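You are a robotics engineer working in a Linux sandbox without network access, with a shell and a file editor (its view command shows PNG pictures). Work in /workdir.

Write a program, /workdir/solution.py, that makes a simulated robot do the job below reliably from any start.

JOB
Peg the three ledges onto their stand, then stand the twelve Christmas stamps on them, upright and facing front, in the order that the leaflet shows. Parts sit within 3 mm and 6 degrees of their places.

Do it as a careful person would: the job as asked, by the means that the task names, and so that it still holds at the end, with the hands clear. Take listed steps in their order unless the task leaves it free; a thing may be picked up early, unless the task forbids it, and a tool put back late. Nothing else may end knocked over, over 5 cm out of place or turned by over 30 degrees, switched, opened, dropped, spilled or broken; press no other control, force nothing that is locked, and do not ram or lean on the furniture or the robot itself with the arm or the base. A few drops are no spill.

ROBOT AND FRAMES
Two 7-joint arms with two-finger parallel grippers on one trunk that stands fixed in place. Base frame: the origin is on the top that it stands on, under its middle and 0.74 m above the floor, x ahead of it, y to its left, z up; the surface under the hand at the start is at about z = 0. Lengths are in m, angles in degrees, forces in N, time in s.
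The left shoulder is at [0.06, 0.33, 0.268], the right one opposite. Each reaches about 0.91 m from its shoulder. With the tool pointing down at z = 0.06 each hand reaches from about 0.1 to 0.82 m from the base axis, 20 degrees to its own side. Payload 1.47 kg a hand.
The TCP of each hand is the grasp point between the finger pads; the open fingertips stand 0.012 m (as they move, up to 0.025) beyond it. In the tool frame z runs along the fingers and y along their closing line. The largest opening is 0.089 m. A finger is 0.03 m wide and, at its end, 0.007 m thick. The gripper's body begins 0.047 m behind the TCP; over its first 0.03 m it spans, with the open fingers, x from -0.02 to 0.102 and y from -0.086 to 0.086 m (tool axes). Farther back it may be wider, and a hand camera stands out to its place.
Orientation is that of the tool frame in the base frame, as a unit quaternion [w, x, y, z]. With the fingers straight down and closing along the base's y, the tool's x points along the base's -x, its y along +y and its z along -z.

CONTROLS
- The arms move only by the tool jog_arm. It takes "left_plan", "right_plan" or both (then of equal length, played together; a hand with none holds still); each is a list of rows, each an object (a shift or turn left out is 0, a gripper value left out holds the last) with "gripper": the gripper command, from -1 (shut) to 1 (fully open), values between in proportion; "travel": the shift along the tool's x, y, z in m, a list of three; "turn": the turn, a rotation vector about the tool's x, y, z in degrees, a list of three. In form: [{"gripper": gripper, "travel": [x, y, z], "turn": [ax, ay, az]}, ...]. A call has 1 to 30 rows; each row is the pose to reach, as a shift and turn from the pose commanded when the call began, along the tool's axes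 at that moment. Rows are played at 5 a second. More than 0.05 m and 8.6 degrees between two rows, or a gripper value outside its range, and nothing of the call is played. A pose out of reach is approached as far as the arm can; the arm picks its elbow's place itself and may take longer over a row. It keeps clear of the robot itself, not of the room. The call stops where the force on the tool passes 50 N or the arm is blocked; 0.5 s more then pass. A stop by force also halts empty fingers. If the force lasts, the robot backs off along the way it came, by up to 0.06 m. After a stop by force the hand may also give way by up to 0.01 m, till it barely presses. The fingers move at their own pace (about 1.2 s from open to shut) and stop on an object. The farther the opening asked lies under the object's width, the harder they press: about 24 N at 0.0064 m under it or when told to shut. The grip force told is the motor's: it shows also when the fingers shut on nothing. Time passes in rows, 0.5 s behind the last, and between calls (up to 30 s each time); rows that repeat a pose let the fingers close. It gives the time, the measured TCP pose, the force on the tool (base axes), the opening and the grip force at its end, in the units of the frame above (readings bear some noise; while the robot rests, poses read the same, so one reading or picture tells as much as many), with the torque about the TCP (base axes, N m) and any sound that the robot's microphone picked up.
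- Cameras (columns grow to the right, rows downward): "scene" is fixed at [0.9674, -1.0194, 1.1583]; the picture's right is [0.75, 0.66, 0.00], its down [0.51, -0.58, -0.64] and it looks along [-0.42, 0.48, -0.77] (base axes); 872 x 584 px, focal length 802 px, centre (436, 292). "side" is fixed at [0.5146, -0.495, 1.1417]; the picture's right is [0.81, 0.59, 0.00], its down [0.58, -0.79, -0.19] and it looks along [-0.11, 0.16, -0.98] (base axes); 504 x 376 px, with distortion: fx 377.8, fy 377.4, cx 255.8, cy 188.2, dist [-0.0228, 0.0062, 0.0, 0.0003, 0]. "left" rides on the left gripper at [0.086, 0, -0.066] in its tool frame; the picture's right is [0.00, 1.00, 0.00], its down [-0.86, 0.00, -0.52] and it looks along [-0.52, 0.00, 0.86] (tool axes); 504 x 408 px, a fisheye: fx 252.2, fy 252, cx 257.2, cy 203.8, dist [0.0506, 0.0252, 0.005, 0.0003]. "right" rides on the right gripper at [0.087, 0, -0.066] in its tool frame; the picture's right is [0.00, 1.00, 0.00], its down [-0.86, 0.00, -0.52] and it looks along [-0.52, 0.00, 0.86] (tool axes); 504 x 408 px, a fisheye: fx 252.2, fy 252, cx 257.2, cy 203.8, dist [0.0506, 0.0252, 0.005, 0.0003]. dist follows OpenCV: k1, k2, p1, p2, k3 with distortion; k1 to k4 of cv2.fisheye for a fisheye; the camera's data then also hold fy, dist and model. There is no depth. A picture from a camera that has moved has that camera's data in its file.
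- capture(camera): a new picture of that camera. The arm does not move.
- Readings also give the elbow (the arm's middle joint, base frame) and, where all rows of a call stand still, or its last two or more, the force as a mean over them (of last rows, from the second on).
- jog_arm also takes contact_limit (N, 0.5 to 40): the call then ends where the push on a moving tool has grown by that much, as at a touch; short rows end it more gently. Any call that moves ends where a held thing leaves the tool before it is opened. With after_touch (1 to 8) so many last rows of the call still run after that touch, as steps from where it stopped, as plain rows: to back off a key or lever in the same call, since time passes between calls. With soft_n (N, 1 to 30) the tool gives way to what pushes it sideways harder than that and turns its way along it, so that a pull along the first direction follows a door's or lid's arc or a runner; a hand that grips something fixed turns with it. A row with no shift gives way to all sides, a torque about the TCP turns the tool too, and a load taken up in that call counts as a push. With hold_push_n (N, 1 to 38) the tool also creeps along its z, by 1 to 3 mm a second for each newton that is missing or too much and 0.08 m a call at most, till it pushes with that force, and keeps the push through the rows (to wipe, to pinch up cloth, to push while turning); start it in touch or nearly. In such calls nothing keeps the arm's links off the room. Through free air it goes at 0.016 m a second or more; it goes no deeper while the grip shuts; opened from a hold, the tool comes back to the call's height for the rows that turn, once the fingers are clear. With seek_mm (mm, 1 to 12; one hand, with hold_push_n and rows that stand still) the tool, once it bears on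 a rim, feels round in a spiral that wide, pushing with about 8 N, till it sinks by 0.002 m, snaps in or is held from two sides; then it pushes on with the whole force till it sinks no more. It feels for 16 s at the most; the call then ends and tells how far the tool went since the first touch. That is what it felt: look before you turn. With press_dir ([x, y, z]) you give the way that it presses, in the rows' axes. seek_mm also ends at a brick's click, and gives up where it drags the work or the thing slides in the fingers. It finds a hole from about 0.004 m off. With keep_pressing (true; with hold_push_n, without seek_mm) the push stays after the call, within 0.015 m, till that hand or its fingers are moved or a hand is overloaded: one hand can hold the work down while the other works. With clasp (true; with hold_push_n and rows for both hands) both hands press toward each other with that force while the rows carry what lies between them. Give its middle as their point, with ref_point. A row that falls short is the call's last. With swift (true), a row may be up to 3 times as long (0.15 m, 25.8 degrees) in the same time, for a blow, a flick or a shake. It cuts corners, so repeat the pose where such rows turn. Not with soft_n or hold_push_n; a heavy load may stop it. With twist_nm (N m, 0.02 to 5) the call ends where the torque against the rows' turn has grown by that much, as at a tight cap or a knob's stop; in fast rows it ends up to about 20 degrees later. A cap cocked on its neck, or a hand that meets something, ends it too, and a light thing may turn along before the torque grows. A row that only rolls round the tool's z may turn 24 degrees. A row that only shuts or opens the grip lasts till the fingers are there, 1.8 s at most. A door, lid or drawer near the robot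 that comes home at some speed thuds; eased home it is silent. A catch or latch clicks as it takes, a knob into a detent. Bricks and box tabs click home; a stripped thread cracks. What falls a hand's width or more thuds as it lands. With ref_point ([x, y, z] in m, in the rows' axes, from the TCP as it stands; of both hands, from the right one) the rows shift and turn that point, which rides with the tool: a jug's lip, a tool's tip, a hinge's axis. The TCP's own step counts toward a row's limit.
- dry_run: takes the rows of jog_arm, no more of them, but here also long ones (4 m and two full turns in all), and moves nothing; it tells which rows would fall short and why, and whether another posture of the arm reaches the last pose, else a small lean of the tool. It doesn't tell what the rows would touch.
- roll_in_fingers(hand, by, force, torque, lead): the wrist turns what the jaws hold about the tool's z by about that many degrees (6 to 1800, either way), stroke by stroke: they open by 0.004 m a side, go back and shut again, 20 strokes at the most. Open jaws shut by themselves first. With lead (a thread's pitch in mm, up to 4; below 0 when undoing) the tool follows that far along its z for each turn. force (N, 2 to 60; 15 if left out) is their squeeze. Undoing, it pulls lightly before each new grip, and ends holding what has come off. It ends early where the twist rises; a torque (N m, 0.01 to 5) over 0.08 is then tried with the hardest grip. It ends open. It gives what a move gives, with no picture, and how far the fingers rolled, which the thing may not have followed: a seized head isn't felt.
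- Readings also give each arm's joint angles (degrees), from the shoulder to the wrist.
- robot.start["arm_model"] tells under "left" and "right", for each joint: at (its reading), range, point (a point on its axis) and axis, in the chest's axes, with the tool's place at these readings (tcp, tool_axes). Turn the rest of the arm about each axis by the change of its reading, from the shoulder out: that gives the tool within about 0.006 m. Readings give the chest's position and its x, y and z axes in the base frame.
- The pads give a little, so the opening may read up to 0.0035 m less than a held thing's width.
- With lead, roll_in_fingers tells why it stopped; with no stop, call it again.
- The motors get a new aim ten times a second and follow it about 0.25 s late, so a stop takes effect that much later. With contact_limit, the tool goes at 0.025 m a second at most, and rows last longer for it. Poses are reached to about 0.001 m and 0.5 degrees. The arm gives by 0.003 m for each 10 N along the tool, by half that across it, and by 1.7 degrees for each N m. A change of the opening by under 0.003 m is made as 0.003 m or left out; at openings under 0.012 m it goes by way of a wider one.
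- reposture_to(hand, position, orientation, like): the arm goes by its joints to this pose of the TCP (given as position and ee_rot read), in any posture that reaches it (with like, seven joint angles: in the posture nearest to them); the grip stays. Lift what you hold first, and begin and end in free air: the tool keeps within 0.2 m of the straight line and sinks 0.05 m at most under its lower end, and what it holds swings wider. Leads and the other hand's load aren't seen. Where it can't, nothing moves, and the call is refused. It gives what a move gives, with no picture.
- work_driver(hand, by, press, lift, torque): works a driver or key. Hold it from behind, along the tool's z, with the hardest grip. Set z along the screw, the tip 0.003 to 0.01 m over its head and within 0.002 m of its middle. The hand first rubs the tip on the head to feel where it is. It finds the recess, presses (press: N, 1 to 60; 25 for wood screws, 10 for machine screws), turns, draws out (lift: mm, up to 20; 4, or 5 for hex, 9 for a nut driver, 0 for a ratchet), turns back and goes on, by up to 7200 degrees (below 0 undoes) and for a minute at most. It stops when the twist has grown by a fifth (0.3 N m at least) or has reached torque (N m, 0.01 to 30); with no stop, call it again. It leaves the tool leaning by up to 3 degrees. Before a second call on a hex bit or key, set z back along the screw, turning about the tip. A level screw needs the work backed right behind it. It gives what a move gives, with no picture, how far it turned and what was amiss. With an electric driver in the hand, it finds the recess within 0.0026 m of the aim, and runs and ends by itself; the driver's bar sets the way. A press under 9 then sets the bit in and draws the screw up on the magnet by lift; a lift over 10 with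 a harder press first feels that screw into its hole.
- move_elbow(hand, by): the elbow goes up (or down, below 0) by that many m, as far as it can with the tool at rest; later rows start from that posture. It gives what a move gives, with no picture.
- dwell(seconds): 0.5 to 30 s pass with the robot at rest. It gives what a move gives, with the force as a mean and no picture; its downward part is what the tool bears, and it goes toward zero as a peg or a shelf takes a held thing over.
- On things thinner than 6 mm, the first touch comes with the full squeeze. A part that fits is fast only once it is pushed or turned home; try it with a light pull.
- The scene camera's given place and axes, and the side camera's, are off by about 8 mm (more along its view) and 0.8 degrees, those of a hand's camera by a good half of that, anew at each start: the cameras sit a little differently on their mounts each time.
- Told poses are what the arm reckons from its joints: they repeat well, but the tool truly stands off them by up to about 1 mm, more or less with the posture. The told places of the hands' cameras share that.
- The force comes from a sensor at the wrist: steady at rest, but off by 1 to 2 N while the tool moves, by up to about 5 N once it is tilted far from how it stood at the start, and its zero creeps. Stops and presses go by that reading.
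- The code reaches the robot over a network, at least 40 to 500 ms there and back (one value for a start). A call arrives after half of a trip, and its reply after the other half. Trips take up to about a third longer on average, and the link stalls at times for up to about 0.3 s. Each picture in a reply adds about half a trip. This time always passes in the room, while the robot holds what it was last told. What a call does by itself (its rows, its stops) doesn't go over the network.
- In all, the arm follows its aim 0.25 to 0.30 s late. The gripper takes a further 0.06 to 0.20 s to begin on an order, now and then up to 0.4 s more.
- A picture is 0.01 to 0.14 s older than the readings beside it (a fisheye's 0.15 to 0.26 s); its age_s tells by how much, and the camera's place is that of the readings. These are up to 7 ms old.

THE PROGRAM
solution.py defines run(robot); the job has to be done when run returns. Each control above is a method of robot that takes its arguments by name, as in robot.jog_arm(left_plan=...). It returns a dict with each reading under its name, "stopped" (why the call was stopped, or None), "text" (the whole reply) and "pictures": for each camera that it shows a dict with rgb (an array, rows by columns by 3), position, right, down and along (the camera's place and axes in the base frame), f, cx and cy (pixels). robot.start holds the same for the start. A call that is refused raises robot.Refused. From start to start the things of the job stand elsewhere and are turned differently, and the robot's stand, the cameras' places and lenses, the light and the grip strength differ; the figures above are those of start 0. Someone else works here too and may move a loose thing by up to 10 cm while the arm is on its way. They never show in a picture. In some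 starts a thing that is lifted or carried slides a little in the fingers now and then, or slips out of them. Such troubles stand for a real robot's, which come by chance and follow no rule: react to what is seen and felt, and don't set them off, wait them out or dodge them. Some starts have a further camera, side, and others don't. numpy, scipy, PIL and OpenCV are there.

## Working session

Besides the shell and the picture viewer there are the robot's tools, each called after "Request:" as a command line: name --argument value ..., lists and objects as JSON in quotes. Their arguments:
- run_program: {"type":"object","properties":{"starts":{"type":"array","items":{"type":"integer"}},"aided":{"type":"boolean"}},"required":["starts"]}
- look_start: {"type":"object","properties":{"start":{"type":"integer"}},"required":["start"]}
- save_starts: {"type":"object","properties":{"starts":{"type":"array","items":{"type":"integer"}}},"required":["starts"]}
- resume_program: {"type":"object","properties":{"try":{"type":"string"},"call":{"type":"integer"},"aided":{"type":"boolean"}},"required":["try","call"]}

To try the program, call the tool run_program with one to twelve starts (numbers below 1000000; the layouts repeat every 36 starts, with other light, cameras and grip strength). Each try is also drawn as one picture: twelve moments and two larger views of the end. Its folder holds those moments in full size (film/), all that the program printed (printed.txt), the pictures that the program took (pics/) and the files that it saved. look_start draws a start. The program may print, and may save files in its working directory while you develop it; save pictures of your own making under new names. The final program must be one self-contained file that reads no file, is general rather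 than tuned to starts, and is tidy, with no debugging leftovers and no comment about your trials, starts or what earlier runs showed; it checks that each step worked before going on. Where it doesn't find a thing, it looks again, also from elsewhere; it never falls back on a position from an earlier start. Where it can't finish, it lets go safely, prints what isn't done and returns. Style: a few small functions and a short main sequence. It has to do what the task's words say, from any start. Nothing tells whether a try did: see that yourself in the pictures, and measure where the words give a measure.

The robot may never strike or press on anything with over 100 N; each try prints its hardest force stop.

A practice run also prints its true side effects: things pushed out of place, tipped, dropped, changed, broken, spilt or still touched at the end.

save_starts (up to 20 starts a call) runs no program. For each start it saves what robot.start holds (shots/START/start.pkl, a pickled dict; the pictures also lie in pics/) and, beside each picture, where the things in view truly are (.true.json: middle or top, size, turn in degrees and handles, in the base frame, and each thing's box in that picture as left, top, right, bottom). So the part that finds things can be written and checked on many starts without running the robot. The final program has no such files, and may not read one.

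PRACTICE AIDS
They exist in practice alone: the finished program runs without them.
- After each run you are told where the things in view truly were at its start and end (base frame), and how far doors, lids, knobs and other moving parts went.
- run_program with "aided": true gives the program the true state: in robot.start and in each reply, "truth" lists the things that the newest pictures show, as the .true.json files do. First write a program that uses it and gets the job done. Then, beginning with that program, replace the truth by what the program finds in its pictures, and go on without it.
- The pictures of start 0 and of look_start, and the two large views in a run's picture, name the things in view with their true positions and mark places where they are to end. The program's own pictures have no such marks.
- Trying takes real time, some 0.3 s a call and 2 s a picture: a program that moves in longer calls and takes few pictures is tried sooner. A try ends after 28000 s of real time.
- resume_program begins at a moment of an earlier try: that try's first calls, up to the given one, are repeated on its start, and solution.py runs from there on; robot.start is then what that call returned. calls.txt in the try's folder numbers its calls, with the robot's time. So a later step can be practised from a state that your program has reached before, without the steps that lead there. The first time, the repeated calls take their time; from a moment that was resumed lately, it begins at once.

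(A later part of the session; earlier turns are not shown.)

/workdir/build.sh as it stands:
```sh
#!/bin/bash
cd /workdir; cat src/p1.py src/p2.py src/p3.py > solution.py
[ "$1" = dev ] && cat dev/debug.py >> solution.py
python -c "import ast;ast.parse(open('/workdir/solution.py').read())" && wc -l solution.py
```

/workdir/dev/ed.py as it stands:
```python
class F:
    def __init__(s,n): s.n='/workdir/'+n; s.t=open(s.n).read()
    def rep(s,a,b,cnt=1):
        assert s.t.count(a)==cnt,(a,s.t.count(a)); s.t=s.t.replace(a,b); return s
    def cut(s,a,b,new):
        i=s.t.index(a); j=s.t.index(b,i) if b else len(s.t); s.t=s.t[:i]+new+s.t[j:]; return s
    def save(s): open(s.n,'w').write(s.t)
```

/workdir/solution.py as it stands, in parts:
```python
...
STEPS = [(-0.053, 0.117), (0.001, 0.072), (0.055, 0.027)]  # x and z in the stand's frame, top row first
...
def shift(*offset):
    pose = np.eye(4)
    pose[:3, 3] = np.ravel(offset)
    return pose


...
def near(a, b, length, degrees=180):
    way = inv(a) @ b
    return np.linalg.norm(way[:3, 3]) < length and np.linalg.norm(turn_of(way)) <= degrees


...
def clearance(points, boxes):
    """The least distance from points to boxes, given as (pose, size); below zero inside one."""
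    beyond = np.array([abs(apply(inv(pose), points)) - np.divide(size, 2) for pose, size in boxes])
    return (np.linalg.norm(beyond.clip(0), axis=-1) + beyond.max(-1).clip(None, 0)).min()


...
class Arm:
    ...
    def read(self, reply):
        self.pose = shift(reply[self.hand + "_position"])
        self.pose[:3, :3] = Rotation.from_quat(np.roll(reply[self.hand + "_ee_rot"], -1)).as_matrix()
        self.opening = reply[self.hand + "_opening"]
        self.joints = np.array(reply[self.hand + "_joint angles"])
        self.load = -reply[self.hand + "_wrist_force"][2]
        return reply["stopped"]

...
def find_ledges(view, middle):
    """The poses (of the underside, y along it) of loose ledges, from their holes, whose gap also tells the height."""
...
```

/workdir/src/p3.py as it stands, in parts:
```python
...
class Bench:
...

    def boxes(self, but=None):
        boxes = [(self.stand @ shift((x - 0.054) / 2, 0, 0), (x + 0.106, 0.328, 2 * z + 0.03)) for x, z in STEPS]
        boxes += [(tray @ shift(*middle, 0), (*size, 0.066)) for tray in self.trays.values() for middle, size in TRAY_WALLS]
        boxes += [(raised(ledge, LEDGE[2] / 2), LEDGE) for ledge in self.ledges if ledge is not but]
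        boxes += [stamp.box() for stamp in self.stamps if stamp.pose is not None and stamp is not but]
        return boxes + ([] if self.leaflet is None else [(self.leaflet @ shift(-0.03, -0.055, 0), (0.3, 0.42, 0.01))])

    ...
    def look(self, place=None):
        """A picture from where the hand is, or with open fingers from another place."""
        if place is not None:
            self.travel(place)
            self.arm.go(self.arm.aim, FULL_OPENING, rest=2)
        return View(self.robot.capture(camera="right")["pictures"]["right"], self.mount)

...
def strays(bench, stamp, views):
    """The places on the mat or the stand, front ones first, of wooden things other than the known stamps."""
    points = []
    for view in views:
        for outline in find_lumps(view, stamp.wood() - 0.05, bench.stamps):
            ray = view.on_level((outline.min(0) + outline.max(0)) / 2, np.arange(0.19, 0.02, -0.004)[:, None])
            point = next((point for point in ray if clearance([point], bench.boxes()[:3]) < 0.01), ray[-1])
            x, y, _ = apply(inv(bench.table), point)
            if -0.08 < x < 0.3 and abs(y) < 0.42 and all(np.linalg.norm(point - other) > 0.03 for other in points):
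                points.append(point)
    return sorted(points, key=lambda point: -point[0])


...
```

```bash
cd /workdir && tail -24 runs/028_start5/dbg.txt | cut -c1-230; grep -n "take_lip\|turn_over\|lay_out" runs/028_start8/dbg.txt | tail -42 | cut -c1-210 | sed 's/peg_ledge\/choose_ledge\///'
```

```text
    search find_ledges [1.2  0.31 0.5 ] score 0.16
    search find_ledges [ 2.1 -2.1  0. ] score 0.00
  (179 t=330 repo peg_ledge/choose_ledge/lay_out/take_lip/travel/swing) [ 369.2 -363.3  244.7] F[-0.1, 0.2, -0.2] o=0.0887 q[ -7 -32   1 144   0  69  80]  
  (180 t=332 jog_ peg_ledge/choose_ledge/lay_out/take_lip/go) [ 369.4 -363.5  199.7] F[-0.4, 0.1, -0.2] o=0.0176 q[ -7 -30   1 150   0  60  80]  
  (181 t=335 jog_ peg_ledge/choose_ledge/lay_out/take_lip/feel/go) [ 369.4 -363.1  166.4] F[-0.1, 0.1, -0.2] o=0.0176 q[ -7 -27   1 153   1  54  80]  
  (182 t=337 jog_ peg_ledge/choose_ledge/lay_out/take_lip/grip/go) [ 369.4 -363.1  166.3] F[-0.2, 0.2, -0.1] o=0.0000 q[ -7 -27   1 153   1  54  80]  
  (183 t=339 jog_ peg_ledge/choose_ledge/lay_out/take_lip/let_go/grip/go) [ 369.4 -363.1  166.3] F[-0.1, 0.0, -0.2] o=0.0101 q[ -7 -27   1 153   1  54  80]  
  (184 t=341 jog_ peg_ledge/choose_ledge/lay_out/take_lip/let_go/go) [ 369.  -363.6  236.5] F[0.0, 0.1, -0.5] o=0.0101 q[ -8 -32   1 145   1  67  80]  
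  (185 t=343 repo peg_ledge/choose_ledge/lay_out/take_lip/travel/swing) [ 394.3 -362.2  236.5] F[0.4, -0.3, 0.0] o=0.0101 q[ -7   4   4 111  -3 100  85]  
  (186 t=345 jog_ peg_ledge/choose_ledge/lay_out/take_lip/go) [ 368.1 -363.   200.2] F[0.7, -0.8, -0.2] o=0.0180 q[ -7   1   4 121  -3  93  85]  
  (187 t=348 jog_ peg_ledge/choose_ledge/lay_out/take_lip/feel/go) [ 349.2 -364.8  173.4] F[0.4, -0.6, 0.0] o=0.0180 q[ -8  -1   4 128  -4  88  85]  
  (188 t=350 jog_ peg_ledge/choose_ledge/lay_out/take_lip/grip/go) [ 349.2 -364.9  173.4] F[0.5, -0.5, -0.2] o=0.0000 q[ -8  -1   4 128  -4  88  85]  
  (189 t=352 jog_ peg_ledge/choose_ledge/lay_out/take_lip/let_go/grip/go) [ 349.2 -364.9  173.3] F[0.5, -0.5, -0.2] o=0.0101 q[ -8  -1   4 128  -4  88  85]  
  (190 t=354 jog_ peg_ledge/choose_ledge/lay_out/take_lip/let_go/go) [ 389.2 -362.8  230.5] F[0.4, -0.4, -0.5] o=0.0101 q[ -7   3   4 113  -3  99  85]  
  (191 t=357 jog_ peg_ledge/choose_ledge/lay_out/turn_over/go) [ 353.5 -364.2  192.7] F[0.1, 0.2, -0.1] o=0.0419 q[ -4 -33  -3 153  -2  60  82]  
  (192 t=359 jog_ peg_ledge/choose_ledge/lay_out/turn_over/take/feel/go) [ 352.7 -364.2  167.8] F[0.1, 0.3, 0.0] o=0.0419 q[ -4 -31  -3 156  -2  56  82]  
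  (193 t=361 jog_ peg_ledge/choose_ledge/lay_out/turn_over/take/grip/go) [ 352.7 -364.3  167.9] F[0.1, 0.3, 0.2] o=0.0000 q[ -4 -31  -3 156  -2  56  82]  
peg_ledge 0: the fingers did not get the right hold
  (194 t=363 jog_ back_off/go) [ 352.7 -364.3  167.9] F[0.1, 0.3, 0.0] o=0.0000 q[ -4 -31  -3 156  -2  56  82]  
  (195 t=365 jog_ back_off/let_go/grip/go) [ 352.7 -364.3  167.8] F[0.2, 0.3, 0.0] o=0.0101 q[ -4 -31  -3 156  -2  56  82]  
  (196 t=367 jog_ back_off/let_go/go) [ 352.4 -364.2  227.9] F[0.0, 0.3, 0.0] o=0.0101 q[ -4 -35  -2 148  -1  67  82]  
the hand has no clear way
FAILED [(-9, 2, 103, 92, 49), (-2, 0, 80, 90, 0)]
END cpu 60.200640772
594:  (422 t=1090 jog_ lay_out/turn_over/put_down/let_go/grip/go) [ 410.5 -321.1   36.1] F[-0.2, 0.9, 1.5] o=0.0460 q[  2   1  -1 154   0  25  94]  
595:  (423 t=1093 jog_ lay_out/turn_over/put_down/let_go/go) [ 410.1 -321.    96.5] F[-0.2, 0.8, 1.4] o=0.0460 q[  2 -10  -1 152   0  38  94]  
601:  (427 t=1102 repo lay_out/take_lip/travel/swing) [ 425.3 -331.3  113.8] F[0.2, 1.1, 1.5] o=0.0888 q[ -4  -9   4 148   1  42  92]  
602:  (428 t=1105 jog_ lay_out/take_lip/go) [ 424.9 -330.1   68.9] F[0.0, 0.9, 1.4] o=0.0175 q[ -4  -2   4 150   0  33  93]  
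603:  (429 t=1108 jog_ lay_out/take_lip/feel/go) [ 425.4 -330.8   46.8] F[0.2, 0.8, 2.3] o=0.0175 q[ -4   2   4 150   0  28  93] TOUCH 
604:  (430 t=1110 jog_ lay_out/take_lip/feel/go) [ 425.5 -330.8   46.8] F[-0.1, 1.1, 2.3] o=0.0175 q[ -4   2   4 150   0  28  93] TOUCH 
605:  (431 t=1112 jog_ lay_out/take_lip/grip/go) [ 425.4 -330.8   46.8] F[-0.2, 0.9, 1.8] o=0.0000 q[ -4   2   4 150   0  28  93]  
606:  (432 t=1114 jog_ lay_out/take_lip/let_go/grip/go) [ 425.4 -330.8   46.7] F[-0.1, 0.9, 1.8] o=0.0100 q[ -4   2   4 150   0  28  93]  
607:  (433 t=1117 jog_ lay_out/take_lip/let_go/go) [ 425.1 -330.7  116.9] F[-0.1, 0.9, 1.4] o=0.0100 q[ -4 -10   4 148   1  42  92]  
608:  (434 t=1120 jog_ lay_out/turn_over/go) [ 408.7 -330.4   62.5] F[-0.2, 1.1, 1.7] o=0.0420 q[ -4  -4   4 153   0  31  92]  
609:  (435 t=1123 jog_ lay_out/turn_over/take/feel/go) [ 408.1 -329.8   37.6] F[-0.1, 1.1, 1.7] o=0.0420 q[ -4   1   4 154   0  26  93]  
610:  (436 t=1125 jog_ lay_out/turn_over/take/grip/go) [ 408.5 -329.8   37.9] F[-0.8, 0.8, 2.8] o=0.0360 q[ -4   1   4 154   0  26  93]  
611:  (437 t=1126 jog_ lay_out/turn_over/lift/carry/go) [ 408.1 -330.    47.1] F[-0.1, 1.0, 0.8] o=0.0360 q[ -4  -1   4 154   0  28  93]  
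612:  (438 t=1129 jog_ lay_out/turn_over/carry/go) [ 410.1 -321.2  207.5] F[0.0, 0.8, 0.5] o=0.0360 q[ -4 -22   5 142   2  60  92]  
613:  (439 t=1135 jog_ lay_out/turn_over/go) [ 410.1 -321.1  207.4] F[-0.1, 0.8, 0.5] o=0.0360 q[ -4 -22   5 142   2  60  92]  
614:  (440 t=1142 jog_ lay_out/turn_over/feel/go) [ 410.1 -321.1  207.4] F[-0.1, 0.8, 0.5] o=0.0360 q[ -4 -22   5 142   2  60  92]  
615:  (441 t=1144 jog_ lay_out/turn_over/feel/go) [ 410.1 -321.1  207.4] F[0.0, 0.8, 0.5] o=0.0360 q[ -4 -22   5 142   2  60  92]  
616:  (442 t=1147 jog_ lay_out/turn_over/grip/go) [ 410.1 -321.1  208.3] F[0.0, 0.7, 2.9] o=0.0360 q[ -4 -22   5 142   2  60  92]  
617:  (443 t=1149 jog_ lay_out/turn_over/let_go/grip/go) [ 410.  -320.8  207.1] F[-0.3, 0.9, 1.4] o=0.0460 q[ -4 -22   5 142   2  60  92]  
618:  (444 t=1152 jog_ lay_out/turn_over/let_go/go) [ 410.6 -321.2  247.6] F[-0.1, 1.1, 1.6] o=0.0460 q[ -4 -24   5 137   2  67  92]  
619:  (445 t=1155 jog_ lay_out/turn_over/go) [ 410.5 -321.2  247.5] F[-0.3, 1.0, 1.6] o=0.0460 q[ -4 -24   5 137   2  67  92]  
620:  (446 t=1158 jog_ lay_out/turn_over/go) [ 410.5 -321.2  247.5] F[-0.2, 1.0, 1.7] o=0.0460 q[ -4 -24   5 137   2  67  92]  
621:  (447 t=1163 jog_ lay_out/turn_over/take/feel/go) [ 410.1 -321.3  207.1] F[-0.3, 0.8, 1.9] o=0.0460 q[ -4 -22   5 142   2  60  92]  
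622:  (448 t=1165 jog_ lay_out/turn_over/take/grip/go) [ 410.  -321.3  207.1] F[-1.0, 0.7, 2.0] o=0.0360 q[ -4 -22   5 142   2  60  92]  
623:  (449 t=1168 jog_ lay_out/turn_over/grip/go) [ 410.1 -321.4  206.9] F[-0.3, 0.9, 1.9] o=0.0360 q[ -4 -22   5 142   2  60  92]  
624:  (450 t=1170 jog_ lay_out/turn_over/go) [ 410.1 -321.3  206.9] F[-0.3, 0.8, 1.9] o=0.0360 q[ -4 -22   5 142   2  60  92]  
625:  (451 t=1176 repo lay_out/turn_over/swing) [ 410.1 -321.4  206.9] F[-0.3, 0.7, 1.8] o=0.0360 q[ -4 -22   5 142   2  60  92]  
626:  (452 t=1178 jog_ lay_out/turn_over/put_down/carry/go) [ 410.1 -321.    66.6] F[-0.1, 1.1, 1.5] o=0.0360 q[ -5  -5   6 153   1  32  94]  
627:  (453 t=1182 jog_ lay_out/turn_over/put_down/feel/go) [ 410.8 -321.1   37. ] F[-0.3, 0.7, 2.6] o=0.0360 q[ -5   1   6 154  -1  25  95] TOUCH 
628:  (454 t=1184 jog_ lay_out/turn_over/put_down/let_go/grip/go) [ 410.7 -321.1   36.9] F[0.0, 1.1, 1.6] o=0.0464 q[ -5   1   6 154  -1  25  95]  
629:  (455 t=1187 jog_ lay_out/turn_over/put_down/let_go/go) [ 409.9 -321.4   96.6] F[-0.1, 0.9, 1.3] o=0.0464 q[ -4 -10   6 152   1  38  93]  
635:  (459 t=1197 repo lay_out/take_lip/travel/swing) [ 428.  -322.4  113.6] F[-0.3, 1.0, 1.4] o=0.0888 q[  1  -9   0 147   0  42  94]  
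636:  (460 t=1199 jog_ lay_out/take_lip/go) [ 427.6 -322.6   69.4] F[-0.4, 0.9, 1.4] o=0.0180 q[  1  -2   1 149   0  33  94]  
637:  (461 t=1203 jog_ lay_out/take_lip/feel/go) [ 428.1 -322.3   44. ] F[-0.1, 0.9, 1.6] o=0.0180 q[  1   2   1 150   0  28  94] TOUCH 
638:  (462 t=1204 jog_ lay_out/take_lip/feel/go) [ 428.2 -322.3   44. ] F[0.1, 0.8, 1.6] o=0.0180 q[  1   2   1 150   0  28  94] TOUCH 
639:  (463 t=1207 jog_ lay_out/take_lip/grip/go) [ 428.1 -322.3   43.8] F[-0.4, 0.8, 1.4] o=0.0036 q[  1   2   1 150   0  28  94]  
640:  (464 t=1208 jog_ lay_out/carry/go) [ 432.2 -322.5   69.3] F[-0.4, 0.9, 0.3] o=0.0036 q[  1  -1   1 148   0  33  94]  
641:  (465 t=1210 jog_ lay_out/carry/go) [ 427.  -321.6   75.9] F[-0.2, 0.8, 0.6] o=0.0036 q[  1  -3   1 149   0  34  94]  
642:  (466 t=1211 jog_ lay_out/put_down/carry/go) [ 427.3 -321.8   74.5] F[-0.1, 0.7, 0.5] o=0.0036 q[  1  -3   1 149   0  34  94]  
643:  (467 t=1215 jog_ lay_out/put_down/feel/go) [ 427.1 -321.8   43.7] F[-0.5, 0.8, 1.8] o=0.0036 q[  1   2   1 150   0  28  94] TOUCH 
644:  (468 t=1218 jog_ lay_out/put_down/let_go/grip/go) [ 427.1 -321.8   43.9] F[-0.4, 0.9, 1.7] o=0.0139 q[  1   2   1 150   0  28  94]  
645:  (469 t=1220 jog_ lay_out/put_down/let_go/go) [ 426.3 -322.3  103.9] F[0.1, 0.9, 1.3] o=0.0139 q[  1  -8   1 148   0  40  94]  
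```

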